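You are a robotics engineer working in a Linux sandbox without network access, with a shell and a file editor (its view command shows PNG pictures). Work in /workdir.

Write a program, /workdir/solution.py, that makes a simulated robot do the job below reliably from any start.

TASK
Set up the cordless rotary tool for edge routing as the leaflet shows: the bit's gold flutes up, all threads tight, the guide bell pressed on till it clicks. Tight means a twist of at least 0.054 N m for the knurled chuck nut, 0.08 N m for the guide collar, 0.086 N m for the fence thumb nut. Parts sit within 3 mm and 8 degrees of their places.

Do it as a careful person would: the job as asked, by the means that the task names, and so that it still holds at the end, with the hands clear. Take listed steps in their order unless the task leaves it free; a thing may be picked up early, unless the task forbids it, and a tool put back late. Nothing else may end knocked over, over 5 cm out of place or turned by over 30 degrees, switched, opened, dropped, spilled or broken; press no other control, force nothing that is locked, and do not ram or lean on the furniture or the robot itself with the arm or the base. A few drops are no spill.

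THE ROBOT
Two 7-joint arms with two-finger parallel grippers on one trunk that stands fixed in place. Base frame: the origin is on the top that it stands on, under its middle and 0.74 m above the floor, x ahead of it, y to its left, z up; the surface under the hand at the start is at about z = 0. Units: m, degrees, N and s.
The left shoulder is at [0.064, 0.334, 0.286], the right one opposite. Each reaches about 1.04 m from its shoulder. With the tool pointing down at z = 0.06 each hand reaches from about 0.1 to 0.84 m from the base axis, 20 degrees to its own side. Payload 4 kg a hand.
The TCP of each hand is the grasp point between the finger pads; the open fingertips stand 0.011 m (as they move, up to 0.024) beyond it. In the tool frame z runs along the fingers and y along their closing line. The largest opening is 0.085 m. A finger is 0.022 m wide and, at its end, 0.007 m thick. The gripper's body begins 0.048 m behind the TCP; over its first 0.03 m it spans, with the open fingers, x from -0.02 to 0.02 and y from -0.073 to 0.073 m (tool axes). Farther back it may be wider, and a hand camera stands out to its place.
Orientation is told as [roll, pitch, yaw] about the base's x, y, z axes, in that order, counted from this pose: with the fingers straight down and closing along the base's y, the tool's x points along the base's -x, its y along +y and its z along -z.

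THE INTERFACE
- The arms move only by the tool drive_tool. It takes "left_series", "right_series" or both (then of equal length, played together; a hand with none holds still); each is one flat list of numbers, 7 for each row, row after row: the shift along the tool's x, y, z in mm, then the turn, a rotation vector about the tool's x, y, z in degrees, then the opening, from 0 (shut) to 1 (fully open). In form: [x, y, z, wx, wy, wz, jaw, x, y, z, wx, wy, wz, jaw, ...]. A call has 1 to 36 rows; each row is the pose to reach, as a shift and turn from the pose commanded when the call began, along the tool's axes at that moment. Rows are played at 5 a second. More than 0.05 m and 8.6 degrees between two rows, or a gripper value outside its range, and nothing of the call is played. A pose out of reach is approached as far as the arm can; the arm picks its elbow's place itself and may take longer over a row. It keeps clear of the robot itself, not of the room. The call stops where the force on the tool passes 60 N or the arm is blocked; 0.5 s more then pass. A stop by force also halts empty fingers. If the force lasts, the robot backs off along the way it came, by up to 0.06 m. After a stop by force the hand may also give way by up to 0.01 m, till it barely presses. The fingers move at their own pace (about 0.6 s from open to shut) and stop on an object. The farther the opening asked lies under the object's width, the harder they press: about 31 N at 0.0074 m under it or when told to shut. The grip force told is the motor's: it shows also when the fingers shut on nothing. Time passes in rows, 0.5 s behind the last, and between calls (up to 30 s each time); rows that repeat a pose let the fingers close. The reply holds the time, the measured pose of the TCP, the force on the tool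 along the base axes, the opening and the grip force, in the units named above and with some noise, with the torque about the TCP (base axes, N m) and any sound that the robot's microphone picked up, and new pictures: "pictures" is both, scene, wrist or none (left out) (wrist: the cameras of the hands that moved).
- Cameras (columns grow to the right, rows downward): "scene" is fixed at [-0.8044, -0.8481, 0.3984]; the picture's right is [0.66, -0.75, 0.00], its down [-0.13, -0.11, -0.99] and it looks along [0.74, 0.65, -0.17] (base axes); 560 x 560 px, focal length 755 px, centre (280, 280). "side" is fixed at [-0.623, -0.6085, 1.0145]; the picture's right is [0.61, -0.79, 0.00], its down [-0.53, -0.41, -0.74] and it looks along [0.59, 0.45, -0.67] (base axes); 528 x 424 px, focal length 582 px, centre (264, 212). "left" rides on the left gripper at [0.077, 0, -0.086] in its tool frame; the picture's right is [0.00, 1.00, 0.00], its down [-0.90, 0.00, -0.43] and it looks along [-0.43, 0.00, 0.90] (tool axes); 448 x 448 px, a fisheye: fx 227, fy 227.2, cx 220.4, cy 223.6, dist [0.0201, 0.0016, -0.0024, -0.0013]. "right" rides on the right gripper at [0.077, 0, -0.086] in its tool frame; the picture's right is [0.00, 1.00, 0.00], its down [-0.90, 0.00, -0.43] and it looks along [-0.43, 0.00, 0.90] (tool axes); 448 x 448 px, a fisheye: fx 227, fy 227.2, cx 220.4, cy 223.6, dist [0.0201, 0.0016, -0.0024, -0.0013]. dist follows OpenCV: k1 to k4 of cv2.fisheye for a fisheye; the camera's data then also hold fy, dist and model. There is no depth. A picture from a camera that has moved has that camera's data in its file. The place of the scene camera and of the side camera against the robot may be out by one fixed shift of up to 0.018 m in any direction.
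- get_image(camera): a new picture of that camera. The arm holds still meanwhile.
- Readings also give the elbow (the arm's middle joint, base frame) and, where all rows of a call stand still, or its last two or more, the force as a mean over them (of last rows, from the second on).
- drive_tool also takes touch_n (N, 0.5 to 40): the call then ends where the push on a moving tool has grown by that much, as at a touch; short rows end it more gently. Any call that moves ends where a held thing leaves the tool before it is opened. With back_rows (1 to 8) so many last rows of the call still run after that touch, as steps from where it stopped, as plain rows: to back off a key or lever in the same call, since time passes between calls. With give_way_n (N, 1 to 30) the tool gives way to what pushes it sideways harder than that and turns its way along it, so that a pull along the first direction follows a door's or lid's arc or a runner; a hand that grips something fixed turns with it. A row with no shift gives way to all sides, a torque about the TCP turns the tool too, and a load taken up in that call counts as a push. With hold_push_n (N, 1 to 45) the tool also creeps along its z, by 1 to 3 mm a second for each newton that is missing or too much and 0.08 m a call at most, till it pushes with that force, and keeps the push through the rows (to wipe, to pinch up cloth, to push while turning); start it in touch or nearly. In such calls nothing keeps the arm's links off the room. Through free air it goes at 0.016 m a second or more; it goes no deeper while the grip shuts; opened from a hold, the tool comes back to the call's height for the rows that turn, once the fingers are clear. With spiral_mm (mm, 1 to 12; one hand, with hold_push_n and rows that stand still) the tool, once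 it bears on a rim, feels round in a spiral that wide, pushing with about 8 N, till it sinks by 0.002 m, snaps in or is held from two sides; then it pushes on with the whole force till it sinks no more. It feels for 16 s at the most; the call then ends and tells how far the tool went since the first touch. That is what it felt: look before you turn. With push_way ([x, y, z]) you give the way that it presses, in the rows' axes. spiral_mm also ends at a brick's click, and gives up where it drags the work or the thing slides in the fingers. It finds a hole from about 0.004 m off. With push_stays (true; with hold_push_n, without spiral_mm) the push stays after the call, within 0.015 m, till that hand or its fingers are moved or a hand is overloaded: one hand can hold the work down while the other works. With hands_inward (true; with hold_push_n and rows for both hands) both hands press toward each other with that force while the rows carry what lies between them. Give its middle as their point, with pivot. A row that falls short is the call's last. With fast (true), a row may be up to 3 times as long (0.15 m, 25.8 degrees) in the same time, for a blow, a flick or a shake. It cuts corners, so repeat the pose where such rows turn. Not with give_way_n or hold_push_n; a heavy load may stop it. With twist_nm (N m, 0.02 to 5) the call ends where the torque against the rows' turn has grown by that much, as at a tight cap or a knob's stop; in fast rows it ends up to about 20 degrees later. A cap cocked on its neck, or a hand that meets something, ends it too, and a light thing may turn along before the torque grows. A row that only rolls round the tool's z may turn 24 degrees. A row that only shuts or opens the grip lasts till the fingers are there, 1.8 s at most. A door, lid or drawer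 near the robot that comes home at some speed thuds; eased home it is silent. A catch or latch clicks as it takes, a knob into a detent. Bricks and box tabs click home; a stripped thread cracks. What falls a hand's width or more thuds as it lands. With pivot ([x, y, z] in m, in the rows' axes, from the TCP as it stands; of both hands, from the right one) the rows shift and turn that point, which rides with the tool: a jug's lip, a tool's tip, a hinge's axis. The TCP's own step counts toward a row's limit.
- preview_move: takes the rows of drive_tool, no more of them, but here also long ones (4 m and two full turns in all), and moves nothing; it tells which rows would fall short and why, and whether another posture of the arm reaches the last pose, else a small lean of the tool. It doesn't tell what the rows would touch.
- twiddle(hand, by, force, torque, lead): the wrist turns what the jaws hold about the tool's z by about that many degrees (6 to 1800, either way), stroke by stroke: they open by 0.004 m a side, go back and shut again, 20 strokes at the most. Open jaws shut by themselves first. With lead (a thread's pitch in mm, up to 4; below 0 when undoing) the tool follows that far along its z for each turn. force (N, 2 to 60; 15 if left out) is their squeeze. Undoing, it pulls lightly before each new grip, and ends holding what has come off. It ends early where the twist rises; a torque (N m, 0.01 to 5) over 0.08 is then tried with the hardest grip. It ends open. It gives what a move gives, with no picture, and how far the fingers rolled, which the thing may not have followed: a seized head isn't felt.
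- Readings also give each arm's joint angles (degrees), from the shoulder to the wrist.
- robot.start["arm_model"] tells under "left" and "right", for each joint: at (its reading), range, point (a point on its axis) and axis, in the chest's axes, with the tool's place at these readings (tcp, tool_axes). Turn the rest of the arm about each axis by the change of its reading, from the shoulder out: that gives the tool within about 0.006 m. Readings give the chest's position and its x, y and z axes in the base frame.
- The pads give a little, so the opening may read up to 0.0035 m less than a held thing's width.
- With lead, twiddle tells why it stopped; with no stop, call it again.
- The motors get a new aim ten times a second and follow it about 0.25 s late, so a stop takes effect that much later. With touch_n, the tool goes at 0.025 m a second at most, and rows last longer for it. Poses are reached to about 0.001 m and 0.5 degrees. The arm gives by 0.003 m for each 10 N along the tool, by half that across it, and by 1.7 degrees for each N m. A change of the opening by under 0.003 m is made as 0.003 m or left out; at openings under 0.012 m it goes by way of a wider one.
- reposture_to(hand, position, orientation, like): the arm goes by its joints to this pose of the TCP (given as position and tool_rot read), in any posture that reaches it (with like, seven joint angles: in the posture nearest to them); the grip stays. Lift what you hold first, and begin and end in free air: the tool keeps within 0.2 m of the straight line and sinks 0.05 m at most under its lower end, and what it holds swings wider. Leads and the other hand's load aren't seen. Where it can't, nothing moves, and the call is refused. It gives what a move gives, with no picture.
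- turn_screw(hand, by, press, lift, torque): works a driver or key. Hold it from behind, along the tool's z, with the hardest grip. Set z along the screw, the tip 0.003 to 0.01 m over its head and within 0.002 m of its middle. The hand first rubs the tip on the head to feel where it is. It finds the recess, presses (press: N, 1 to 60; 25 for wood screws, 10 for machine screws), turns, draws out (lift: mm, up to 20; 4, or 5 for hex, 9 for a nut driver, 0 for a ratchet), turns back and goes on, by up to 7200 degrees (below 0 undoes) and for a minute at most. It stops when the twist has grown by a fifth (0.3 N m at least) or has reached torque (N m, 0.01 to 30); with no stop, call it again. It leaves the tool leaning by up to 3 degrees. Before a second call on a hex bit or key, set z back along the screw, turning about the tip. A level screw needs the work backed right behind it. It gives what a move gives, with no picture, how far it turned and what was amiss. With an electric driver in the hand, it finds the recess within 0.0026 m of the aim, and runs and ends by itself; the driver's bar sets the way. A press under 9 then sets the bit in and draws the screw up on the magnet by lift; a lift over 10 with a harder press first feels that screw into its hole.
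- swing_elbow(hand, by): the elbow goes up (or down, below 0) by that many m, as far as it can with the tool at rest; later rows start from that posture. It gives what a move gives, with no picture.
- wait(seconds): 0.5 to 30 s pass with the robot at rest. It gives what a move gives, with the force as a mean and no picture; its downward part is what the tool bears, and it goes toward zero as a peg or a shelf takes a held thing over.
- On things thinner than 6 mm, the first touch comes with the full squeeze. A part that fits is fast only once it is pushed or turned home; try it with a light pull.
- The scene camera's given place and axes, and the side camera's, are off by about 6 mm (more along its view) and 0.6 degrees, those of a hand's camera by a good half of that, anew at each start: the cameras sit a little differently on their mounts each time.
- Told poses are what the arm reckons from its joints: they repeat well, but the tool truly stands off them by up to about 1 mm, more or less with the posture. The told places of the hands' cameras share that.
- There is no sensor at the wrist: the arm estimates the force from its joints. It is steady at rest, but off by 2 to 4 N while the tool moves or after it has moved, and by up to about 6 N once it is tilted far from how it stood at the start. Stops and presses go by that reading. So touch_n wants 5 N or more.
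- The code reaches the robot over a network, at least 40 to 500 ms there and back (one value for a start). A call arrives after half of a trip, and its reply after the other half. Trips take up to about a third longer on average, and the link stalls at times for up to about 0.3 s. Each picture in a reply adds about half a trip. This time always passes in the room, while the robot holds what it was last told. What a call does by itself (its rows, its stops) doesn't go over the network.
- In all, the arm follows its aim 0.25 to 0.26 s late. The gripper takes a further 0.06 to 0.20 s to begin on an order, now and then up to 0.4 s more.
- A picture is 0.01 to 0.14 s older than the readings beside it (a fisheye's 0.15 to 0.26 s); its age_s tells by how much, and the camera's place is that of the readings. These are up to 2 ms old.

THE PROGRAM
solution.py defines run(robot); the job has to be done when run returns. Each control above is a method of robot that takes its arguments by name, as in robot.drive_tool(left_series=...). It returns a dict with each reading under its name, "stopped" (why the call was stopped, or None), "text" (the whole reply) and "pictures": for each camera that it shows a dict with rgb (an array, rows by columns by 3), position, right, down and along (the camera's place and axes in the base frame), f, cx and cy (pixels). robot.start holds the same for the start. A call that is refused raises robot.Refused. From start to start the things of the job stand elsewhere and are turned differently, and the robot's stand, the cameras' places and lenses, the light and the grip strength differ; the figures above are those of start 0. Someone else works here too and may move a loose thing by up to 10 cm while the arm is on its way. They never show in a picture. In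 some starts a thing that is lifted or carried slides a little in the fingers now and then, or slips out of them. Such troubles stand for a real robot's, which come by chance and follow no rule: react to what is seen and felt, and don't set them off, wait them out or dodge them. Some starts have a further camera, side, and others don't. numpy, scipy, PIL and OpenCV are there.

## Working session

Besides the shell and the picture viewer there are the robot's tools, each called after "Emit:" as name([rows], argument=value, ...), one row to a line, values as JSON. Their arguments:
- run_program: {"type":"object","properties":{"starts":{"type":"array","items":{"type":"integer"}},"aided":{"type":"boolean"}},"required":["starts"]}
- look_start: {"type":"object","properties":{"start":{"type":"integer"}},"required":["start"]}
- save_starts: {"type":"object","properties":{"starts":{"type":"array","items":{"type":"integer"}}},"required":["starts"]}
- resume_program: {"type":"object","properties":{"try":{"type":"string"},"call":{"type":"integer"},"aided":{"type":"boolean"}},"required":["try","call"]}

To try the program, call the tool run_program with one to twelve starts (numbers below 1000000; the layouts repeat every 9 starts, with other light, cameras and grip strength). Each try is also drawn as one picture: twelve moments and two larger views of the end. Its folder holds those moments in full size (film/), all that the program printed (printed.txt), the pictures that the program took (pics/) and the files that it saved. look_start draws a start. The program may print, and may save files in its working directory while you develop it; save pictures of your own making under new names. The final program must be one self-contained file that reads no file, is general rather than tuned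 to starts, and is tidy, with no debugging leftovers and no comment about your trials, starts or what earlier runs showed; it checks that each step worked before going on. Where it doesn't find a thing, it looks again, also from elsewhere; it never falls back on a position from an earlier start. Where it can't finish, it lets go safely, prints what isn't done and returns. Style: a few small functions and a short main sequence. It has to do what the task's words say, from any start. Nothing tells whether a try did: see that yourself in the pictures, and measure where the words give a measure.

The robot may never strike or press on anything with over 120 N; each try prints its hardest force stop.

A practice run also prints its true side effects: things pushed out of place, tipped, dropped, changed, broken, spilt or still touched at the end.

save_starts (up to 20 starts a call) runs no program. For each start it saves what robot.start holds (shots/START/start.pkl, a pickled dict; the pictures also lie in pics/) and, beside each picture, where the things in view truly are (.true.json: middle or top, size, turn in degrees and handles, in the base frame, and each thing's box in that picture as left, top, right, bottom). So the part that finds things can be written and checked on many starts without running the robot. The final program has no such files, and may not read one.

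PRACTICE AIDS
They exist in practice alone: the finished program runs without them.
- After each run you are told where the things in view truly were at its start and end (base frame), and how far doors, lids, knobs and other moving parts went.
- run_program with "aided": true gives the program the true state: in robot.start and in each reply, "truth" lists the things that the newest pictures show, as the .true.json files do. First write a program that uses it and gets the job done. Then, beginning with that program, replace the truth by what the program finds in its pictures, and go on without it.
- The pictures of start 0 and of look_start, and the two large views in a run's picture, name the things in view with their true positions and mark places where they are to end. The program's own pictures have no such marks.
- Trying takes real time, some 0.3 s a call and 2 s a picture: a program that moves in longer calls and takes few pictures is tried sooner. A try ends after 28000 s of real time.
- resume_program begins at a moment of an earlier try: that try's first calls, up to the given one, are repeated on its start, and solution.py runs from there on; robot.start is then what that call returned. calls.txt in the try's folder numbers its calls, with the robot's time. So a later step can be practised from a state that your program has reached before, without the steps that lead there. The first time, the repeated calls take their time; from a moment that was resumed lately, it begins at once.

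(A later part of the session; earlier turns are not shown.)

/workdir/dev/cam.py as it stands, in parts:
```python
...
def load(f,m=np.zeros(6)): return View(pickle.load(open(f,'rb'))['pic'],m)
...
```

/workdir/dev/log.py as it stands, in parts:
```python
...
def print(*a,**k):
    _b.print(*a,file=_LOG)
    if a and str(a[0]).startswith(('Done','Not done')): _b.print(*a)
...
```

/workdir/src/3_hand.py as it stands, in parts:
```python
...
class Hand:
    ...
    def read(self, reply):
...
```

```bash
cd /workdir; sed -n 296,340p src/4_steps.py; cat dev/build.sh dev/log.py dev/exp.py dev/k.py dev/res.py dev/last.sh dev/sub.py; ls runs | tail -20
```

```text
    def leans(self):
        return abs(self.lean) > 2

    def can_right(self):
        """Whether a fallen part can be stood up in this hold."""
        tips = self.hand_at(np.r_[0, 0, self.part.height, 0])[2] - tip_depth(self.lean)
        return abs(self.origin[4]) == self.part.tilt and -56 < self.lean < 36 and tips > self.part.floor - 1.5 * MM


def held_pose(hand):
    return np.r_[hand.position + hand.axes @ hand.hold.point, hand.aim[3]]


def hold_at(hand, part, pose, origin):
    """The hold on a part that has a pose between the fingers, which centre it."""
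    x, y, z = hand.axes.T @ (pose[:3] - hand.position)
    point = np.array([x, np.copysign(part.aside, y) if part.tilt else 0, z])
    return Hold(part, origin, point, hand.aim[4] - tilt_along(pose, hand.aim[3]))


def fits_grip(hand, part):
    return 0.75 * part.width - 1.5 * MM < hand.width < (part.jaw if part.tilt else part.width + 2.5 * MM)


def shows_at(view, part, pose):
    """Whether a part is still at a pose. One view does not tell it for the bit, nor for a fallen part."""
    if part is BIT or part.tilt:
        return True
    seen = sight(view, part, pose, 4 * MM)
    return seen is not None and apart(seen, pose) < 3.5 * MM


def feel_hold(hand):
    """Makes sure that the fingers have not shut on nothing."""
    part = hand.hold.part
    if hand.width < 0.4 * part.width:
        hand.hold = None
        raise Unfinished(f"the {part.name} slipped out of the fingers")


def check_hold(hand):
    """Makes sure of the held part, and allows for a flat one that has slid or tipped between the fingers."""
    part, view, pose = hand.hold.part, hand.look(), held_pose(hand)
    feel_hold(hand)
    seen = sight_held(view, part, pose) if part in (BELL, FENCE) else None
#!/bin/bash
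cd /workdir; cat src/[0-9]_*.py > solution.py; for f in "$@"; do cat $f >> solution.py; done; python3 -c "import ast;ast.parse(open('solution.py').read())"


import pickle as _pk, time as _time
import builtins as _b
_LOG=open('log.txt','a',buffering=1)
def print(*a,**k):
    _b.print(*a,file=_LOG)
    if a and str(a[0]).startswith(('Done','Not done')): _b.print(*a)
np.set_printoptions(precision=2,suppress=True,linewidth=260)
def _mm(p): return None if p is None else np.array(p,float)*([1e3]*3+[1]*(len(p)-3))
_N=[0]; _TRUTH={}; _HANDS=[]; _BENCH=[None]
class _Robot:
    def __init__(s,r): s._r=r; s.start=r.start; s.Refused=r.Refused
    def __getattr__(s,n):
        f=getattr(s._r,n)
        def g(**k):
            _N[0]+=1; r=f(**k)
            if n=='get_image': _note(r)
            if n=='preview_move': s.preview=r['text']
            return r
        return g
def _note(r):
    tr=r.get('truth')
    if not tr: return
    if isinstance(tr,dict): tr=tr.get('things',tr)
    held=[h for h in _HANDS if h.hold]
    for t in tr:
        c=np.array(t['centre']); key=t['name']; old=_TRUTH.setdefault(key,[])
        if held and held[0].hold.part.name in key and np.linalg.norm(c-held[0].position)<0.07:
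            h=held[0]; print('    TRUE in hand',key,h.axes.T@(c-h.position)*1e3,'tilt',t['tilt'],'yaw',t['yaw']-h.aim[3],'w',h.width)
        elif not any(np.linalg.norm(c-o)<0.0012 for o in old):
            if old and not ('thumb' in key and len(old)==1): print('    TRUE moved',key,c*1e3,'yaw',t['yaw'],'tilt',t['tilt'])
            old.append(c)
_read=Hand.read
def _r(self,reply):
    _read(self,reply); self.reply=reply; self.q=reply[self.side+'_joint angles']; self.force=reply[self.side+'_contact_force']
    if self not in _HANDS: _HANDS.append(self)
    x=[l for l in reply['text'].split('\n') if l and not l.startswith(('left_','right_','chest','t:','left joints','right joints','truth'))]
    if x and hasattr(self,'aim'): print('    ! #%d t=%.0f'%(_N[0],reply['t']),self.side[0],_mm(self.position),self.force,'w',self.width,' | '.join(x).replace('the force on the tool changed by as much as was asked; the commanded pose now lies on the row\'s line, as far along as the tool got','touch')[:230])
Hand.read=_r
def _wrap(owner,name,show):
    f=getattr(owner,name) if not isinstance(owner,dict) else owner[name]
    def g(*a,**k):
        r=f(*a,**k); show(r,*a,**k); return r
    if isinstance(owner,dict): owner[name]=g
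    else: setattr(owner,name,g)
G=globals()
_wrap(G,'spot_standing',lambda r,v,p,*a,**k:print('    spot #%d'%_N[0],p.name,len(v),_mm(r[0]),'%.2f'%r[1]))
_wrap(G,'sight',lambda r,v,p,*a,**k:r is not None or print('    not sighted #%d'%_N[0],p.name))
_wrap(G,'sight_held',lambda r,v,p,g:print('    sight_held #%d'%_N[0],p.name,_mm(r),'expected',_mm(g)))
_wrap(G,'suspects',lambda r,v,p,a:print('    suspects #%d'%_N[0],p.name,[_mm(x) for x in r]))
_wrap(G,'sight_fallen',lambda r,v,p,a,*_:print('    sight_fallen #%d'%_N[0],p.name,_mm(a),r and (r[0].tilt,r[0].aside,_mm(r[1]))))
_wrap(G,'hold_at',lambda r,*a:print('    hold',r.part.name,r.part.tilt,r.point*1e3,'lean',r.lean))
_wrap(G,'seating_heading',lambda r,*a:print('    seating heading',r))
_wrap(Hand,'ease',lambda r,h,p:print('  ease',_mm(p),_mm(h.position)))
_wrap(G,'cross_flutes',lambda r,v,g:print('    flutes',_mm(r),'guess',_mm(g)))
_wrap(Hand,'triangulate',lambda r,h,p,s,g,sl:print('  tri',p.name,_mm(r),'guess',_mm(g),'mount',h.mount[:3]*1e3,np.degrees(h.mount[3:]),'each',*[_mm(x[1]) for x in s[:2]]))
_wrap(Hand,'settle',lambda r,h,pose:print('  settle #%d'%_N[0],_mm(pose),'miss',(h.position-pose[:3])*1e3,'q',np.round(h.q).astype(int)))
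_wrap(Hand,'lower',lambda r,h,d:print('  lower',h.force,'top',_mm(held_pose(h)) if h.hold else ''))
_wrap(Hand,'move',lambda r,h,pose,*a,**k:r or print('  SHORT',_mm(pose),_mm(h.position),h.q))
_wrap(Hand,'can_follow',lambda r,h,path,jaw:r or print('    cannot follow',_mm(path[-1]),'z',[round(p[2],2) for p in path[:4]],h.robot.preview[28:130]))
_wrap(G,'plan_grip',lambda r,h,b,p,*a:print('  plan',p.name,_mm(r[0]),[float(l[3]) for l in r[1]]))
_wrap(G,'plan_set_down',lambda r,*a:print('  free place #%d'%_N[0],_mm(r[-1])))
_wrap(G,'shows_at',lambda r,v,p,pose:print('  shows #%d'%_N[0],p.name,r,_mm(pose),[h.width for h in _HANDS]))
_wrap(Hand,'twiddle',lambda r,h,*a:print('    q',np.round(h.q).astype(int)))
_wrap(G,'find_tool',lambda r,h:_BENCH.__setitem__(0,r))
_wrap(Hand,'grip',lambda r,h,o:o or print('  shut',h.width,_mm(h.position),h.force))
def _peek(h,*a):
    h.robot.get_image(camera=h.side)
_free=plan_set_down
def plan_set_down(h,*a):
    _peek(h); return _free(h,*a)
def _save(name,*objs):
    _pk.dump([{k:v for k,v in o.__dict__.items() if k not in('robot','reply')} if isinstance(o,(Hand,Bench)) else o for o in objs],open(name+'.state','wb'))
def _load(f,*objs):
    s=_pk.load(open(f,'rb'))
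    for h,d in zip(objs,s): h.__dict__.update(d)
    return s[len(objs):]
_as=assemble
def assemble(l,r):
    for s in _as(l,r):
        print('== #%d t'%_N[0],max(l.reply['t'],r.reply['t']),'real',round(_time.time()-_T0))
        if _BENCH[0]: _save('s%d'%_N[0],l,r,_BENCH[0])
        yield s
_T0=_time.time()
_run=run
def run(robot):
    import traceback,resource
    try: _run(_Robot(robot))
    except Exception:
        t=traceback.format_exc(); print(t); _b.print('Traceback',t[-700:])
    print('maxrss MB',resource.getrusage(resource.RUSAGE_SELF).ru_maxrss//1024,'cpu',round(_time.process_time()))

_DROP={'collet':0.7,'bit':0.3,'chuck nut':0.8,'guide collar':0.6,'guide bell':0.7,'fence':0.5,'thumb nut':0.7}
_RNG=[None]; _DONE={}; _BROKEN=[False]; _OUT=[]
_carry=carry
def carry(h,bench,above):
    if _RNG[0] is None: _RNG[0]=np.random.default_rng(int(h.robot.start['pictures']['left']['rgb'].astype(np.int64).sum())+SEED)
    rng=_RNG[0]; part=h.hold.part
    first=_DONE.get(part.name) is None
    _DONE.setdefault(part.name,0)
    if not first or rng.random()>_DROP[part.name]:
        if _BROKEN[0]: raise _Stop()
        return _carry(h,bench,above)
    routes=[]; _DONE[part.name]=1
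    h.follow=lambda r,*a:routes.append(r)
    _carry(h,bench,above); del h.follow
    route=routes[0]; k=rng.choice([0,0,0,1,2]); f=rng.uniform(0.0,1)*(0.6 if k==2 else 1)
    h.follow(route[:k]); nxt=with_lean(placed(route[k],heading=wrapped(route[k][3],h.ahead))); h.go(h.aim+f*(nxt-h.aim))
    print('DROP #%d'%_N[0],part.name,'leg',k,'from',_mm(held_pose(h)))
    h.grip(h.width+0.006)
    h.read(h.robot.wait(seconds=1))
    h.grip(0)
    h.follow(route[k:])
class _Stop(Exception): pass
def _try(h,f,*a,**k):
    part=a[2]
    try: f(*a,**k); r='ok'
    except _Stop:
        r='picked'
        try: put_back(h)
        except Unfinished: h.hold=None
    except Unfinished as e:
        r='FAILED'; print('Gave up',e); _BROKEN[0]=True
    if _DONE.get(part.name): _OUT.append(part.name+' '+r)
    try: h.rise(0.25)
    except Unfinished: pass
def _run(robot):
    left, right = Hand(robot, "left"), Hand(robot, "right")
    take_places(left, right); bench=find_tool(right); shaft=bench.shaft
    for part,z,entry in ((COLLET,8,12),(BIT,45,21),(CHUCK_NUT,15.2,52),(COLLAR,11,67)):
        _save('s%d'%_N[0],left,right,bench); print('==',part.name,_N[0])
        _try(right,bring,right,bench,part,shifted(shaft,z=z*MM),entry*MM)
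    change_arms(left,right)
    _BROKEN[0]=True
    try: calibrate(left,CHUCK_TOP,shifted(shaft,z=15*MM),shaft[2]+0.065)
    except Unfinished:
        try: calibrate(left,SHAFT,shaft,shaft[2]+0.05)
        except Unfinished: pass
    for part,z,entry in ((THUMB_NUT,66,6),(FENCE,50,19),(BELL,40,60)):
        _save('s%d'%_N[0],left,right,bench); print('==',part.name,_N[0])
        _try(left,bring,left,bench,part,shifted(shaft,z=z*MM),entry*MM)
    print('Done',_OUT)
SEED=0

def resume_from(robot,state):
    left,right=Hand(robot,'left'),Hand(robot,'right'); bench=Bench.__new__(Bench)
    now=[dict(h.__dict__) for h in (left,right)]
    _load(state,left,right,bench)
    for h,d in zip((left,right),now):
        h.__dict__.update({k:v for k,v in d.items() if k not in('mount','mount_weight')}); h.jaw=h.width
    _BENCH[0]=bench
    return left,right,bench
#!/bin/bash
# last.sh [n] : compact log of the newest run
d=$(ls -d /workdir/runs/* | sort | tail -1); [ -n "$2" ] && d=/workdir/runs/$2
sed -E 's/ +/ /g; s/array//g; s/\[ /[/g; s/ q \[.*//' $d/log.txt | grep -v "^ tri\|cannot follow\|: touch$\|^ shows\|^ spot\|^ settle" | cut -c1-170 | head -${1:-60}
echo "cannot follow: $(grep -c 'cannot follow' $d/log.txt)"
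P='/workdir/src/2_parts.py'; H='/workdir/src/3_hand.py'; S='/workdir/src/4_steps.py'; V='/workdir/src/1_vision.py'
def sub(f,a,b,n=1):
    s=open(f).read(); assert s.count(a)>=1,(f,a); assert n==0 or s.count(a)==n,(a,s.count(a)); open(f,'w').write(s.replace(a,b))
def between(f,a,b,new):
    s=open(f).read(); i=s.index(a); j=s.index(b,i+1) if b else len(s); open(f,'w').write(s[:i]+new+s[j:])
033_start1
033_start2
033_start3
033_start4
033_start5
034_start4
035_start4
036_start4
037_start4
038_start0
039_start0
040_start0
041_start0
042_start0
043_start0
044_start3
045_start0
045_start1
045_start3
045_start5
```

```bash
cd /workdir; for s in 1 3; do echo "--- $s"; grep -n -B22 -m1 "chuck nut has slid\|beside the chuck nut" runs/045_start$s/log.txt | sed -E 's/ +/ /g; s/array//g; s/\[ /[/g; s/ q \[.*//' | cut -c1-200; done
```

```text
--- 1
173- ! #371 t=517 r [166.1 190.7 90.4] [-0.3, 0.5, 0.5] w 0.0853 stops so far: 2, the hardest at 68 N
174- tri chuck nut [164.12 189.76 34.25 180. ] guess [164.32 190.04 34. 180. ] mount [-1.17 0.21 0.86] [0.21 0.26 0.02] each [164.03 189.59 34. 180. ] [164.28 189.66 34. 180. ]
175- ! #373 t=519 r [164.6 190.4 89.8] [0.1, -0.1, 0.7] w 0.0853 stops so far: 2, the hardest at 68 N
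176- ! #374 t=520 r [164.9 190.4 89.9] [0.0, -0.5, 0.4] w 0.0248 stops so far: 2, the hardest at 68 N
177- ! #375 t=521 r [165.4 190. 67.3] [0.2, -0.5, -0.2] w 0.0248 stops so far: 2, the hardest at 68 N
178- ! #376 t=522 r [165.4 190. 67.2] [0.2, -0.1, -0.3] w 0.0248 stops so far: 2, the hardest at 68 N
179- shows #377 chuck nut True [164.12 189.76 34.25 180. ] [0.0853, 0.0248]
180- ! #378 t=526 r [165. 190.6 45. ] [-0.3, -1.0, 4.7] w 0.0248 stops so far: 2, the hardest at 68 N
181- ease [164.12 189.76 42.25 105. 0. ] [165. 190.6 45. ]
182- ! #379 t=527 r [164.9 190.7 44.7] [-0.4, -0.3, 4.9] w 0.0248 stops so far: 2, the hardest at 68 N
183- ! #380 t=528 r [164.9 190.7 44.7] [-0.2, -0.4, 4.8] w 0.0248 stops so far: 2, the hardest at 68 N
184- ! #381 t=529 r [164.1 189.2 43.6] [0.0, -0.7, 3.9] w 0.0248 stops so far: 2, the hardest at 68 N
185- ! #382 t=531 r [164.2 189.6 43.8] [-0.4, -0.4, 4.2] w 0.0248 stops so far: 2, the hardest at 68 N
186- settle #382 [164.12 189.76 42.25 105. 0. ] miss [0.08 -0.16 1.55]
187- ! #383 t=532 r [158. 188.6 44. ] [-7.2, -2.6, 4.4] w 0.014 stops so far: 2, the hardest at 68 N
188- shut 0.014 [158. 188.6 44. ] [-7.2, -2.6, 4.4]
189- hold chuck nut 0.0 [-0.44 0. 9.67] lean 0.0
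190- ! #384 t=534 r [164.6 189.8 72.1] [0.1, 1.5, -1.1] w 0.014 stops so far: 2, the hardest at 68 N
191- ! #385 t=535 r [164.7 189.7 71.8] [0.1, 1.6, -1.1] w 0.014 stops so far: 2, the hardest at 68 N
192- TRUE in hand knurled chuck nut [8.08 -1.6 20.78] tilt 1 yaw -158.0 w 0.014
193- not sighted #386 chuck nut
194- shows #386 chuck nut False [164.77 189.23 62.13 105. ] [0.0853, 0.014]
195:Trying again: the chuck nut has slid in the fingers.
--- 3
49- settle #183 [154.34 129.98 62. 180. 0. ] miss [0.06 -0.08 -0.7 ]
50- shut 0.0033 [154.5 129.9 61.1] [1.5, 3.8, 2.2]
51- hold bit 0.0 [0.19 0. -8.9 ] lean 0.0
52- TRUE in hand fluted trimming bit [-0.87 -0.12 20.2 ] tilt 0 yaw -270.0 w 0.0033
53- shows #187 bit True [154.04 130.23 100.1 180. ] [0.0852, 0.0033]
54- seating heading 180
55- TRUE in hand fluted trimming bit [-0.63 0.17 19.9 ] tilt 0 yaw -270.0 w 0.0033
56- shows #193 bit True [124.22 -50.07 264.8 180. ] [0.0852, 0.0033]
57- settle #196 [124.64 -49.92 244.14 180. 0. ] miss [-0.14 0.02 -0.04]
58- ! #198 t=276 r [124.7 -50.1 202.6] [0.4, 0.7, 2.4] w 0.0033 stopped in row 11 (right hand): touch
59- ! #199 t=278 r [124.7 -50. 202.6] [0.4, 0.7, 2.4] w 0.0033 stopped in row 3 (right hand): touch
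60- ease [124.67 -49.89 199.14 180. 0. ] [124.7 -50. 202.6]
61- lower [0.4, 0.7, 2.4] top [124.52 -49.97 211.5 180. ]
62-== chuck nut 201
63- TRUE moved fluted trimming bit [125. -50. 183.] yaw -90.0 tilt 0
64- spot #212 chuck nut 2 [160.05 156.5 34. 180. ] 0.98
65- plan chuck nut [160.05 156.5 42. 180. 0. ] [145.0, 215.0]
66- tri chuck nut [160.3 156.89 33.98 180. ] guess [160.05 156.5 34. 180. ] mount [-2.31 -0.68 6.58] [-0.07 0.12 0.06] each [160.2 156.88 34. 180. ] [160.38 156.87 34. 180. ]
67- shows #227 chuck nut True [160.3 156.89 33.98 180. ] [0.0852, 0.0249]
68- ! #228 t=317 r [160.5 155.7 45.9] [1.8, 1.6, 3.4] w 0.0249 stopped in row 17 (right hand): touch
69- ! #229 t=319 r [160.4 156. 45.8] [1.6, 1.9, 2.9] w 0.0249 stopped in row 3 (right hand): touch
70- ease [160.3 156.89 41.98 180. 0. ] [160.4 156. 45.8]
71:Trying again: something is in the way beside the chuck nut.
```

```bash
cd /workdir; diff <(sed -n '/^def plan_grip/,/^def carry/p' src_v4/4_steps.py) <(sed -n '/^def plan_grip/,/^def carry/p' src/4_steps.py) | grep '^<' | head -90; for d in runs/0[12][0-9]_start* runs/03[0-2]_start*; do s=${d##*start}; if [ $((s%9)) = 3 ] && [ -f $d/log.txt ]; then echo $d; grep -A8 -m1 "plan chuck nut" $d/log.txt | grep "plan\|ease\|settle" | sed -E 's/ +/ /g; s/ q \[.*//' | cut -c1-150; fi; done
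```

```text
<     for grip in grip_choices(hand, bench, part, pose, clutter):
<         hover = backed_off(grip, max(HOVER_Z, grip[2] + 0.035))
<         for looks in look_choices(part, hover):
<             route = bench.approach(hand, [*looks, hover], grip, part.width + 0.01)
<             if route:
<                 return grip, looks, route
<     raise Unfinished(f"the {part.name} stands where the hand cannot get at it")
<     def can_stand(self):
<         return -56 < self.lean < 36
<     return 0.75 * part.width - 1.5 * MM < hand.width < part.width + 2.5 * MM
< def check_hold(hand):
<     """Makes sure of the held part, and allows for a flat one that has slid or tipped between the fingers."""
<     part, view, pose = hand.hold.part, hand.look(), held_pose(hand)
<     hand.grip(part.width + 0.01)
< def reach_round(hand, part, pose, grip):
<     """Brings the open fingers down round a part and returns their pose. Round a fallen one they feel for the top."""
<     hand.grip(part.width + 0.01)
<     hand.go(backed_off(grip, max(pose[2] + 0.033, grip[2] + 0.015)))
<     hand.ease(shifted(grip, z=-2 * MM) if part.tilt else grip)
<     if hand.position[2] > grip[2] + (6 if part.tilt else 2.5) * MM:
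<     return placed(grip, z=hand.position[2]) if part.tilt else grip
< 
< 
< def take(hand, part, pose, heading, lean):
<     """Closes the fingers on a part that the hand hovers over."""
<     grip = reach_round(hand, part, pose, grip_pose(part, pose, heading, lean))
<     width = close_on(hand, part, grip)
<     if part is COLLET:  # its short head holds best by two flats, where the grip is narrowest
<         if close_on(hand, part, grip_pose(part, pose, heading + 22.5, lean)) > width:
<             close_on(hand, part, grip)
<         hand.grip(part.width + 0.01)
runs/018_start21
runs/023_start21
runs/023_start30
runs/026_start21
runs/027_start21
runs/028_start21
 plan chuck nut [161.16 156.19 42. 165. 0. ] [130.0, 200.0]
 settle #197 [161.29 156.63 42.02 165. 0. ] miss [-0.39 -0.33 3.88]
runs/028_start39
 plan chuck nut [161.73 156.31 42. 180. 0. ] [145.0, 215.0]
 settle #192 [161.74 156.9 41.76 180. 0. ] miss [0.46 0.2 3.94]
runs/031_start3
 plan chuck nut [160.06 157.1 42. 180. 0. ] [145.0, 215.0]
 settle #221 [160.31 157.06 41.84 180. 0. ] miss [0.79 0.14 3.96]
```

```bash
cd /workdir; grep -h -m3 -i "lean\(t\|ed\|ing\) on\|upper arm\|forearm\|pressed\|force on the tool passed\|blocked" runs/045_start*/log.txt | sed -E 's/ +/ /g' | cut -c1-330; cat runs/045_start0/calls.txt | head -3 | cut -c1-200; ls runs/045_start0 | head -20; python3 - <<'E'
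import pickle
s=pickle.load(open('shots/0/start.pkl','rb'))
m=s['arm_model']['left']
print(m if len(str(m))<1500 else str(m)[:1500])
E
```

```text
 ! #357 t=378 r [161. 139.2 80.1] [1.8, 2.1, 0.5] w 0.0144 stops so far: 1, the hardest at 78 N | stopped in row 5 (right hand): the force on the tool passed its limit at 78 N (the readings are from after the stop); the commanded pose is now the measured one
 ! #358 t=379 r [158.4 139.2 84.3] [1.1, 3.1, -0.3] w 0.0144 stops so far: 2, the hardest at 78 N | stopped in row 4 (right hand): the force on the tool passed its limit at 73 N (the readings are from after the stop); the commanded pose is now the measured one
 ! #662 t=731 l [ 164.3 -251.9 94.7] [0.4, 0.2, -0.5] w 0.0381 stops so far: 3, the hardest at 78 N | stopped in row 2 (left hand): the force on the tool passed its limit at 60 N (the readings are from after the stop); the commanded pose is now the measured one
 ! #276 t=374 r [155.4 124.8 89.3] [1.1, 1.9, 1.3] w 0.0032 stops so far: 1, the hardest at 68 N | stopped in row 3 (right hand): the force on the tool passed its limit at 68 N (the readings are from after the stop); the commanded pose is now the measured one
 ! #277 t=375 r [154.2 124. 90.1] [0.7, 0.9, 0.6] w 0.0 stops so far: 2, the hardest at 68 N | stopped in row 3 (right hand): the force on the tool passed its limit at 68 N (the readings are from after the stop); the commanded pose is now the measured one
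 ! #517 t=697 r [ 60.4 132. 90.6] [0.5, -0.5, 0.8] w 0.0852 the right upper arm leant on something, up to 75 N | head pan, tilt: [-19.9, 61.4] | hardest press of base, trunk or arm so far: 74 N | stops so far: 1 | stopped in row 5 (right hand): the arm was blocked (upper arm on something o
 ! #518 t=699 r [ 59. 132.2 90.4] [-0.5, 0.0, 1.2] w 0.0852 the right upper arm leant on something, up to 73 N | head pan, tilt: [-19.9, 61.4] | hardest press of base, trunk or arm so far: 74 N | stops so far: 2 | stopped in row 2 (right hand): the arm was blocked (upper arm on something o
 ! #522 t=702 r [ 85.5 113.6 156.1] [1.9, -1.4, 0.2] w 0.0852 the right upper arm leant on something, up to 15 N | head pan, tilt: [-19.9, 61.4] | hardest press of base, trunk or arm so far: 74 N | stops so far: 3 | stopped in row 3 (right hand): the arm was blocked; the commanded pose is no
1 2.3 s drive_tool
2 3.9 s drive_tool
3 5.9 s drive_tool
calls.txt
film
film.png
log.txt
pics
printed.txt
s1010.state
s276.state
s321.state
s414.state
s42.state
s537.state
s763.state
solution.py
{'at': [45.96, 24.06, -2.98, 82.34, 1.25, 73.63, 130.94], 'range': [[-175.0, 175.0], [-126.0, 126.0], [-175.0, 175.0], [2.0, 145.0], [-175.0, 175.0], [-117.0, 117.0], [-175.0, 175.0]], 'point': [[0.06, 0.33, -0.1283], [0.0639, 0.3337, 0.0], [0.1281, 0.2765, 0.1921], [0.1829, 0.2107, 0.3844], [0.3092, 0.0554, 0.3258], [0.3757, -0.0215, 0.2959], [0.3755, -0.0216, 0.1285]], 'axis': [[0.0, 0.0, -1.0], [0.7189, 0.6951, 0.0], [0.2834, -0.2931, 0.9131], [0.751, 0.66, -0.0212], [0.6289, -0.7246, -0.2818], [0.7552, 0.6555, -0.0002], [-0.0001, -0.0002, -1.0]], 'slides': [False, False, False, False, False, False, False], 'tcp': [0.3755, -0.0216, -0.0136], 'tool_axes': [[-1.0, -0.0003, 0.0001], [-0.0003, 1.0, -0.0002], [-0.0001, -0.0002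, -1.0]]}
```

```bash
cd /workdir; f() { sed -E 's/ +/ /g; s/array//g; s/\[ /[/g; s/stops so far: [0-9]+(, the hardest at [0-9]+ N)?//; s/\(the readings.*//' | grep -v "w [0-9.]* *$\|cannot follow" | cut -c1-200; }; echo S0; grep -B14 -m1 "#357 " runs/045_start0/log.txt | f; echo S0b;  grep -B10 -m1 "#662 " runs/045_start0/log.txt | f; echo S1; grep -B12 -m1 "#276 " runs/045_start1/log.txt | f; for s in 0 1 3 5; do grep -B8 -m1 "upper arm leant" runs/045_start$s/log.txt | f; done
```

```text
S0
 ease [153.64 129.71 57.8 180. 0. ] [154.9 130. 61.9]
 lower [-1.2, 0.7, 2.0] top [154.89 130.01 70.1 180. ]
== chuck nut 321
 spot #332 chuck nut 2 [165.78 167.13 34. 180. ] 0.96
 plan chuck nut [165.78 167.13 42. 120. 0. ] [85.0, 155.0]
 tri chuck nut [166.46 168.09 33.68 180. ] guess [165.78 167.13 34. 180. ] mount [-1.67 -0.87 2.67] [-0.27 0.16 -0. ] each [166.4 168.42 34. 180. ] [166.26 168.03 34. 180. ]
 shows #347 chuck nut True [166.46 168.09 33.68 180. ] [0.0852, 0.0255]
 ease [166.46 168.09 41.68 120. 0. ] [167.9 168.2 42.1]
 settle #351 [166.46 168.09 41.68 120. 0. ] miss [-0.16 0.11 0.62] q [61 49 -29 92 30 47 18]
 shut 0.0144 [166.4 168.2 42.2] [-0.2, -1.1, 0.1]
 hold chuck nut 0.0 [-0.11 0. 8.52] lean 0.0
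 shows #355 chuck nut True [165.88 167.8 63.28 120. ] [0.0852, 0.0144]
 seating heading 180
 ! #357 t=378 r [161. 139.2 80.1] [1.8, 2.1, 0.5] w 0.0144  | stopped in row 5 (right hand): the force on the tool passed its limit at 78 N 
S0b
 plan thumb nut [164.47 -250.93 24. -21.18 0. ] [-21.183653151072804]
 ! #662 t=731 l [164.3 -251.9 94.7] [0.4, 0.2, -0.5] w 0.0381  | stopped in row 2 (left hand): the force on the tool passed its limit at 60 N 
S1
 plan bit [156.23 131.99 62. 150. 0. ] [115.0, 185.0]
 flutes [156.33 131.99 70. 180. ] guess [156.23 131.99 70. 180. ]
 shows #260 bit True [156.33 131.99 70. 180. ] [0.0853, 0.0132]
 ease [156.33 131.99 62. 150. 0. ] [159.7 135. 56.9]
 settle #266 [156.33 131.99 62. 150. 0. ] miss [0.27 -0.19 -4.6 ] q [55 47 -39 99 39 49 38]
 shut 0.0032 [156.6 131.8 57.3] [0.0, 1.6, 0.0]
 hold bit 0.0 [0.15 0. -12.7 ] lean 0.0
 shows #270 bit True [155.43 132.28 100. 150. ] [0.0853, 0.0032]
 seating heading 180
DROP #272 bit leg 0 from [155.63 130.78 100. 150. ]
 shut 0.0032 [156. 130.9 87.4] [0.0, 1.1, 0.5]
 ! #276 t=374 r [155.4 124.8 89.3] [1.1, 1.9, 1.3] w 0.0032  | stopped in row 3 (right hand): the force on the tool passed its limit at 68 N 
 hold guide bell 52 [-7.1 -0. -7.65] lean -36.0
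 free place #1617 [101.63 -195.35 50.98 -150. -36. ]
 ! #1621 t=2556 l [99.2 -196.4 107.5] [1.0, -3.6, -1.7] w 0.0579 the left upper arm leant on something, up to 72 N | hardest press of base, trunk or arm so far: 67 N |  | stopped in row 5 (left hand):
 ! #507 t=688 r [189.4 64.6 290.5] [0.0, -0.2, 1.8] w 0.0852 head pan, tilt: [-19.9, 61.4]
 ! #509 t=689 r [189.4 184.8 289.1] [0.1, -0.9, 0.3] w 0.0852 head pan, tilt: [-19.9, 61.4]
 ! #510 t=690 r [190. 184.5 289.6] [0.0, -0.9, 0.5] w 0.0852 head pan, tilt: [-19.9, 61.4]
 plan collet [-17.77 179.57 22.78 146.87 -55. ] [146.87454751285213]
 ! #515 t=692 r [62.3 131.5 289.7] [1.1, -1.0, 0.8] w 0.0852 head pan, tilt: [-19.9, 61.4]
 ! #516 t=695 r [62.4 131.1 89.9] [-0.4, 0.3, 1.7] w 0.0852 head pan, tilt: [-19.9, 61.4]
 ! #517 t=697 r [60.4 132. 90.6] [0.5, -0.5, 0.8] w 0.0852 the right upper arm leant on something, up to 75 N | head pan, tilt: [-19.9, 61.4] | hardest press of base, trunk or arm so far: 74 N |  | st
```

```bash
cd /workdir; f() { sed -E 's/ +/ /g; s/array//g; s/\[ /[/g; s/stops so far: [0-9]+(, the hardest at [0-9]+ N)?//; s/\(the readings.*//' | grep -v "w [0-9.]* *$\|cannot follow" | cut -c1-220; }; grep -B9 -m1 "head pan" runs/045_start3/log.txt | f; grep -l "head pan" runs/*/log.txt | tr '\n' ' '; grep -h -m1 "upper arm leant" runs/045_start*/log.txt | cut -c100-420; grep -B3 -A6 -m1 "#1621" runs/045_start0/log.txt | f
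```

```text
runs/031_start5/log.txt runs/033_start5/log.txt runs/045_start5/log.txt something, up to 72 N | hardest press of base, trunk or arm so far: 67 N | stops so far: 4, the hardest at 78 N | stopped in row 5 (left hand): the arm was blocked (upper arm on something outside); the 
hing, up to 75 N | head pan, tilt: [-19.9, 61.4] | hardest press of base, trunk or arm so far: 74 N | stops so far: 1 | stopped in row 5 (right hand): the arm was blocked (upper arm on something o
 ! #1621 t=2556 l [99.2 -196.4 107.5] [1.0, -3.6, -1.7] w 0.0579 the left upper arm leant on something, up to 72 N | hardest press of base, trunk or arm so far: 67 N |  | stopped in row 5 (left hand): the arm was blocked
 SHORT [101.63 -195.35 106.69 -150. -36. ] [99.2 -196.4 107.5] [36.2, 62.2, -71.2, 94.7, 48.5, 51.1, 35.1]
 ! #1622 t=2556 l [99.2 -196.3 106. ] [3.5, -2.6, -4.2] w 0.0579 the left upper arm leant on something, up to 63 N | hardest press of base, trunk or arm so far: 67 N |  | stopped in row 2 (left hand): the arm was blocked
 SHORT [101.63 -195.35 106.69 -150. -36. ] [99.2 -196.3 106. ] [34.2, 63.6, -72.2, 95.6, 48.4, 49.3, 36.9]
Trying again: the left hand could not get to its place.
 ! #1624 t=2558 l [107. -190.9 126.8] [2.7, -3.2, -1.3] w 0.0579 the left upper arm leant on something, up to 61 N | hardest press of base, trunk or arm so far: 67 N |  | stopped in row 3 (left hand): the arm was blocked
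 SHORT [177.31 -152.11 290. -150.5 -26. ] [107. -190.9 126.8] [32.8, 61.9, -74.0, 94.9, 46.3, 52.1, 38.2]
```

View /workdir/start0/pics/000_scene.png

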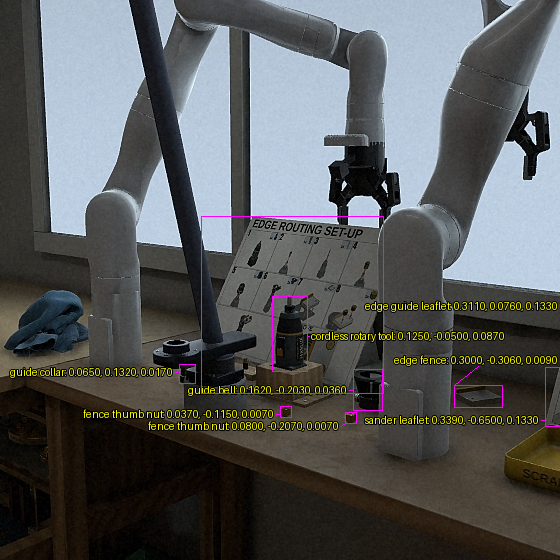

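```bash
cd /workdir; grep -n "elbow" src_v3/*.py src_v2/*.py | cut -c1-200; grep -A8 "def raise_elbow" src_v3/3_hand.py; grep "SHORT" runs/045_start5/log.txt | head -3 | sed -E 's/ +/ /g'| cut -c1-200; python3 - <<'E'
import re,glob,numpy as np
for pat in ('runs/028_*','runs/031_*','runs/032_*','runs/033_*','runs/045_*'):
    xs=[]
    for f in glob.glob(pat+'/log.txt'):
        for m in re.finditer(r'q \[([^\]]*)\]',open(f).read()):
            q=np.array(m[1].split(),float)
            xs.append((0.064+0.42*np.sin(np.radians(q[1]))*np.cos(np.radians(q[0])),q[2],f[5:16]))
    xs.sort(reverse=True)
    a=np.array([x[0] for x in xs])
    print(pat,len(a),np.percentile(a,[50,90,99,100]).round(3),[(round(x[0],2),x[1],x[2]) for x in xs[:1]])
E
```

```text
src_v3/3_hand.py:161:        """Takes the elbow-up posture in front of the robot."""
src_v2/3_hand.py:154:        """Takes the elbow-up posture in front of the robot."""
 SHORT [ 62.63 127.11 90. 146.87 -55. ] [ 60.4 132. 90.6] [32.1, 58.5, -69.6, 112.1, 53.9, 36.6, 22.5]
 SHORT [ 62.63 127.11 90. 146.87 -55. ] [ 59. 132.2 90.4] [32.0, 56.8, -66.5, 112.9, 49.2, 32.0, 28.3]
 SHORT [151.11 75.09 290. 148.2 -28.5 ] [ 85.5 113.6 156.1] [22.8, 53.7, -77.5, 110.6, 40.9, 43.3, 35.5]
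runs/028_* 361 [0.113 0.262 0.286 0.306] [(np.float64(0.31), np.float64(-81.0), '028_start25')]
runs/031_* 59 [0.171 0.199 0.277 0.337] [(np.float64(0.34), np.float64(-51.0), '031_start2/')]
runs/032_* 66 [0.111 0.254 0.275 0.278] [(np.float64(0.28), np.float64(-73.0), '032_start47')]
runs/033_* 28 [0.168 0.195 0.292 0.295] [(np.float64(0.3), np.float64(-31.0), '033_start4/')]
runs/045_* 70 [0.187 0.294 0.361 0.367] [(np.float64(0.37), np.float64(-78.0), '045_start0/')]
```

```bash
cd /workdir; f() { sed -E 's/ +/ /g; s/array//g; s/\[ /[/g; s/stops so far: [0-9]+(, the hardest at [0-9]+ N)?//; s/\(the readings.*//; s/ q \[.*//; s/hardest press of base, trunk or arm so far: [0-9]+ N//' | grep -v "w [0-9.]*[ |]*$\|cannot follow\|^ tri\|^ shows" | cut -c1-170; }; sed -n '/== guide bell/,$p' runs/045_start0/log.txt | f | head -60
```

```text
== guide bell 1010
 spot #1020 guide bell 2 [278.07 -299.09 53. -180. ] 0.35
 suspects #1020 guide bell [([218.43, -301.16, 29. ]), ([-49.57, 23.84, 29. ])]
 sight_fallen #1029 guide bell [218.43 -301.16 29. ] None
 spot #1038 guide bell 2 [209.81 -100.62 53. 18. ] 0.33
 suspects #1038 guide bell [([218.89, -300.18, 29. ]), ([179.89, -287.18, 29. ])]
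 sight_fallen #1047 guide bell [218.89 -300.18 29. ] None
 sight_fallen #1064 guide bell [179.89 -287.18 29. ] None
 spot #1073 guide bell 2 [235.91 -308.23 53. -177. ] 0.35
 suspects #1073 guide bell [([230.7 , -307.37, 29. ])]
 sight_fallen #1082 guide bell [230.7 -307.37 29. ] (52, 0.0, ([230.32, -305.73, 47.6 , -18.54, 52. ]))
 plan guide bell [234.79 -307.23 36.69 -18.54 16. ] [-18.542256601048564]
 ease [234.79 -307.23 36.69 -18.54 16. ] [236.1 -306.4 38.6]
 settle #1106 [234.79 -307.23 36.69 -18.54 16. ] miss [0.31 0.03 1.41]
 shut 0.0579 [235.2 -307.4 38.5] [0.9, 0.0, 0.2]
 hold guide bell 52 [-7.44 -0. -7.35] lean -36.0
 free place #1111 [156.97 -213.65 51.43 -50. -36. ]
 ease [156.97 -213.65 47.43 -50. -36. ] [157.8 -214. 51.1]
 TRUE moved guide bell [183. -243. 26.] yaw -50.0 tilt 52
 spot #1130 guide bell 2 [211.75 -107.2 53. 30. ] 0.32
 suspects #1130 guide bell [([177.61, -240.98, 29. ]), ([-51.39, 20.02, 29. ])]
 sight_fallen #1139 guide bell [177.61 -240.98 29. ] (52, 0.0, ([185.68, -246.02, 47.6 , -49.41, 52. ]))
 plan guide bell [188.75 -249.6 36.69 -49.41 16. ] [-49.41418370780647]
 ease [188.75 -249.6 36.69 -49.41 16. ] [189.4 -249.3 37.9]
 settle #1162 [188.75 -249.6 36.69 -49.41 16. ] miss [-0.15 0.2 1.11]
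 shut 0.0579 [188.7 -249.5 37.9] [0.9, -0.9, -1.0]
 hold guide bell 52 [-7.09 -0. -8.07] lean -36.0
 free place #1167 [94.75 -191.26 50.64 -30. -36. ]
 ease [94.75 -191.26 46.64 -30. -36. ] [95. -192.2 50.1]
 TRUE moved guide bell [139. -216. 26.] yaw -21.0 tilt 52
 spot #1187 guide bell 2 [147.87 -219.53 53. -183. ] 0.40
 suspects #1187 guide bell [([139.51, -216.67, 29. ]), ([-50.49, 22.33, 29. ]), ([100.51, -203.67, 29. ])]
 sight_fallen #1196 guide bell [139.51 -216.67 29. ] (52, 0.0, ([142.62, -216.58, 47.6 , -20.53, 52. ]))
 plan guide bell [147.03 -218.23 36.69 -20.53 16. ] [-20.532381896652907]
 ease [147.03 -218.23 36.69 -20.53 16. ] [147.7 -218.4 38.2]
 settle #1219 [147.03 -218.23 36.69 -20.53 16. ] miss [0.17 0.13 1.11]
 shut 0.0579 [146.4 -218.6 38.3] [1.0, -0.9, 0.0]
 hold guide bell 52 [-6.66 -0. -7.76] lean -36.0
 free place #1224 [31.23 -191.6 50.64 30. -36. ]
 ease [31.23 -191.6 46.64 30. -36. ] [31.3 -193. 50.6]
 TRUE moved guide bell [70. -163. 26.] yaw 21.0 tilt 52
 spot #1244 guide bell 2 [77.25 -158.61 53. 3. ] 0.38
 suspects #1244 guide bell [([71.46, -160.82, 29. ]), ([-49.54, 24.18, 29. ]), ([37.46, -183.82, 29. ])]
 sight_fallen #1253 guide bell [71.46 -160.82 29. ] (52, 0.0, ([73.64, -160.47, 47.6 , 21.67, 52. ]))
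 plan guide bell [78.03 -158.72 36.69 21.67 16. ] [21.672696419617182]
 ease [78.03 -158.72 36.69 21.67 16. ] [77.8 -159.9 37.6]
 settle #1275 [78.03 -158.72 36.69 21.67 16. ] miss [-0.13 0.22 0.81]
 shut 0.0576 [77.9 -158.5 37.7] [1.1, -2.0, -0.2]
 hold guide bell 52 [-7.22 0. -8.24] lean -36.0
 free place #1280 [213.64 -251.15 50.58 -90. -36. ]
 ease [213.64 -251.15 46.58 -90. -36. ] [214.4 -250.7 50.9]
Trying again: the guide bell cannot be taken upright.
 TRUE moved guide bell [215. -254. 36.] yaw -89.0 tilt 0
 spot #1300 guide bell 2 [214.56 -239.89 53. -90. ] 0.83
 plan guide bell [214.56 -251.39 50. -90. 0. ] [-125.0, -55.0]
 ease [214.82 -251.42 50.04 -90.07 0. ] [215.6 -250.5 51.5]
 settle #1322 [214.82 -251.42 50.04 -90.07 0. ] miss [0.38 -0.08 1.76]
 shut 0.0576 [215.3 -251.4 51.9] [0.6, -0.7, 0.2]
 hold guide bell 0.0 [-11.48 0. -1.12] lean 0.0
 sight_held #1326 guide bell [214.34 -237.72 80.96 -90.07 -0.57] expected [214.08 -240.02 82.34 -90.07]
```

```bash
cd /workdir; cat > dev/f.sh <<'E'
#!/bin/bash
sed -E 's/ +/ /g; s/array//g; s/\[ /[/g; s/stops so far: [0-9]+(, the hardest at [0-9]+ N)?//; s/\(the readings.*//; s/ q \[.*//; s/hardest press of base, trunk or arm so far: [0-9]+ N//; s/head pan, tilt: \[[^]]*\]//; s/([0-9]\.[0-9])[0-9]/\1/g; s/\. / /g; s/\.\]/]/g' | grep -v "w [0-9.]*[ |]*$\|cannot follow\|^ tri\|^ shows\|: touch$" | cut -c1-${1:-150}
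E
chmod +x dev/f.sh; sed -i 's/s\/(\[0-9\]\\.\[0-9\])\[0-9\]\/\\1\/g; //' dev/f.sh; for s in 1 5; do echo "--- $s"; sed -n '/== collet/,/== bit/p' runs/045_start$s/log.txt | dev/f.sh | grep "DROP\|TRUE moved\|sight_fallen\|plan\|free place\|Trying\|hold" | head -26; done
```

```text
--- 1
 plan collet [154.91 82.81 49 180 0 ] [145.0, 215.0]
 hold collet 0.0 [-0.39 0 18.42] lean 0.0
DROP #88 collet leg 2 from [135.83 -3.99 203.78 202.5 ]
 TRUE moved collet [135 -5 16] yaw -90.0 tilt 0
Trying again: the collet slipped out of the fingers.
 sight_fallen #116 collet [164.31 193.39 6.3 ] None
 sight_fallen #126 collet [108.31 -97.61 6.3 ] None
Trying again: the collet is where the hand cannot get at it.
 sight_fallen #154 collet [29.66 -132.26 6.3 ] None
Trying again: the collet is where the hand cannot get at it.
Trying again: the collet is where the hand cannot get at it.
Trying again: the collet is where the hand cannot get at it.
Trying again: the collet is where the hand cannot get at it.
 sight_fallen #201 collet [274.15 -211.58 6.3 ] (90, 0.0, ([276.53, -211.96, 3.3 , 34.26, 90 ]))
 plan collet [283.14 -207.46 24 214.26 0 ] [214.26305021294144]
Trying again: something is in the way beside the collet.
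 TRUE moved edge fence [266 -243 9] yaw -59.0 tilt 0
Trying again: the collet is where the hand cannot get at it.
--- 5
 plan collet [154.46 80.18 49 180 0 ] [145.0, 215.0]
 hold collet 0.0 [-0.48 0 16.69] lean 0.0
DROP #84 collet leg 0 from [146.73 43.67 63.01 202.5 ]
 TRUE moved collet [146 33 3] yaw 3.0 tilt 90
Trying again: the collet slipped out of the fingers.
 sight_fallen #114 collet [166.94 175.47 6.3 ] None
 sight_fallen #124 collet [144.94 30.47 6.3 ] (90, 0.0, ([146.11, 33.43, 11.85, 101.23, 63.43]))
 plan collet [146.11 33.43 32.02 86.23 17 ] [86.2260434357037]
 hold collet 90 [0.45 0 14.82] lean -46.43494882292201
 free place #151 [23.61 136.42 26.17 130 17 ]
 TRUE moved collet [27 136 3] yaw 40.0 tilt 90
 sight_fallen #184 collet [166.1 176.48 6.3 ] None
 sight_fallen #194 collet [30.1 132.48 6.3 ] (90, 0.0, ([28.04, 135.38, 3.3 , -50.47, 90 ]))
 plan collet [28.04 135.38 24 129.53 0 ] [129.5325114797818]
 hold collet 90 [-2.07 -0 20.9 ] lean 90.0
 free place #224 [-13.99 135.74 24.2 170 0 ]
 TRUE moved collet [-13 139 3] yaw 80.0 tilt 90
 sight_fallen #253 collet [-7.65 137.08 6.3 ] (90, 0.0, ([-12 , 138.93, 3.3 , -9.42, 90 ]))
 plan collet [-4.11 137.62 24 170.58 0 ] [170.57638701990294]
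 hold collet 90 [7.12 -0 20.9 ] lean 90.0
 free place #287 [-44.98 137.69 24.2 170 0 ]
 TRUE moved collet [-54 143 3] yaw 80.0 tilt 90
 sight_fallen #316 collet [166.2 175.92 6.3 ] None
 sight_fallen #326 collet [75.2 -75.08 6.3 ] None
 sight_fallen #336 collet [190.2 -141.08 6.3 ] None
 plan collet [51.52 -106.94 36 225 0 ] [165.0, 225.0]
```

```bash
cd /workdir; for s in 1 3 5; do echo "--- $s"; sed -n '/== guide bell/,$p' runs/045_start$s/log.txt | dev/f.sh | grep "DROP\|TRUE moved\|sight_fallen\|plan\|free place\|Trying\|hold\|ease" | head -16; done; grep -B3 -A1 "sight_fallen.*thumb nut.*(90" runs/045_start0/log.txt | dev/f.sh | head
```

```text
--- 1
 sight_fallen #709 guide bell [167.95 -263.02 29 ] (52, 0.0, ([173.21, -270.06, 47.6 , -49.82, 52 ]))
 plan guide bell [176.25 -273.67 36.69 -49.82 16 ] [-49.81777237997426]
 ease [176.25 -273.67 36.69 -49.82 16 ] [176.5 -274.9 37.3]
 hold guide bell 52 [-7.51 0 -8.67] lean -36.0
 free place #740 [122.88 -195.65 50.4 -30 -36 ]
 ease [122.88 -195.65 46.4 -30 -36 ] [123.1 -196.5 50.5]
 TRUE moved guide bell [126 -197 36] yaw -30.0 tilt 0
 plan guide bell [124.28 -196.03 50 -30 0 ] [-65.0, 5.0]
 ease [124.52 -195.87 49.91 -29.75 0 ] [124.6 -196.3 50.1]
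 hold guide bell 0.0 [-11.85 0 -2.53] lean 0.0
 ease [124.7 -195.49 46.38 -29.75 0 ] [124.9 -196.3 50.5]
--- 3
 plan guide bell [131.91 -177.98 50 -96 0 ] [-131.0, -61.0]
 ease [131.88 -176.65 50.14 -93.99 0 ] [128 -177.7 51.9]
 hold guide bell 0.0 [-11.56 0 -0.76] lean 0.0
DROP #614 guide bell leg 0 from [133.17 -165.07 150.36 -93.99]
 TRUE moved guide bell [142 -197 26] yaw -48.0 tilt 78
Trying again: the guide bell slipped out of the fingers.
 sight_fallen #641 guide bell [135.04 -185.8 29 ] (78, 0.045, ([130.84, -187.48, 26 , -138.53, 78 ]))
 plan guide bell [148.04 -232.34 62.29 41.47 0 ] [41.47248320967043]
 TRUE moved guide bell [143 -196 26] yaw -48.0 tilt 78
 ease [148.04 -232.34 62.29 41.47 0 ] [143.8 -233.3 64.3]
 hold guide bell 78 [17.08 -45 37.91] lean 78.0
 free place #667 [154.4 -176.04 63.91 -110 0 ]
 ease [154.4 -176.04 59.91 -110 0 ] [150.8 -177.7 63.6]
 TRUE moved guide bell [171 -213 26] yaw 160.0 tilt 78
 sight_fallen #693 guide bell [176.66 -222.33 29 ] (78, 0.045, ([184.24, -215.63, 26 , 69.75, 78 ]))
 plan guide bell [147.84 -184.27 62.29 -110.25 0 ] [-110.25327114529227]
--- 5
 sight_fallen #622 thumb nut [157.31 -256.32 10.8 ] (90, 0.0, ([157.01, -248.04, 7.8 , 143.82, 90 ]))
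```

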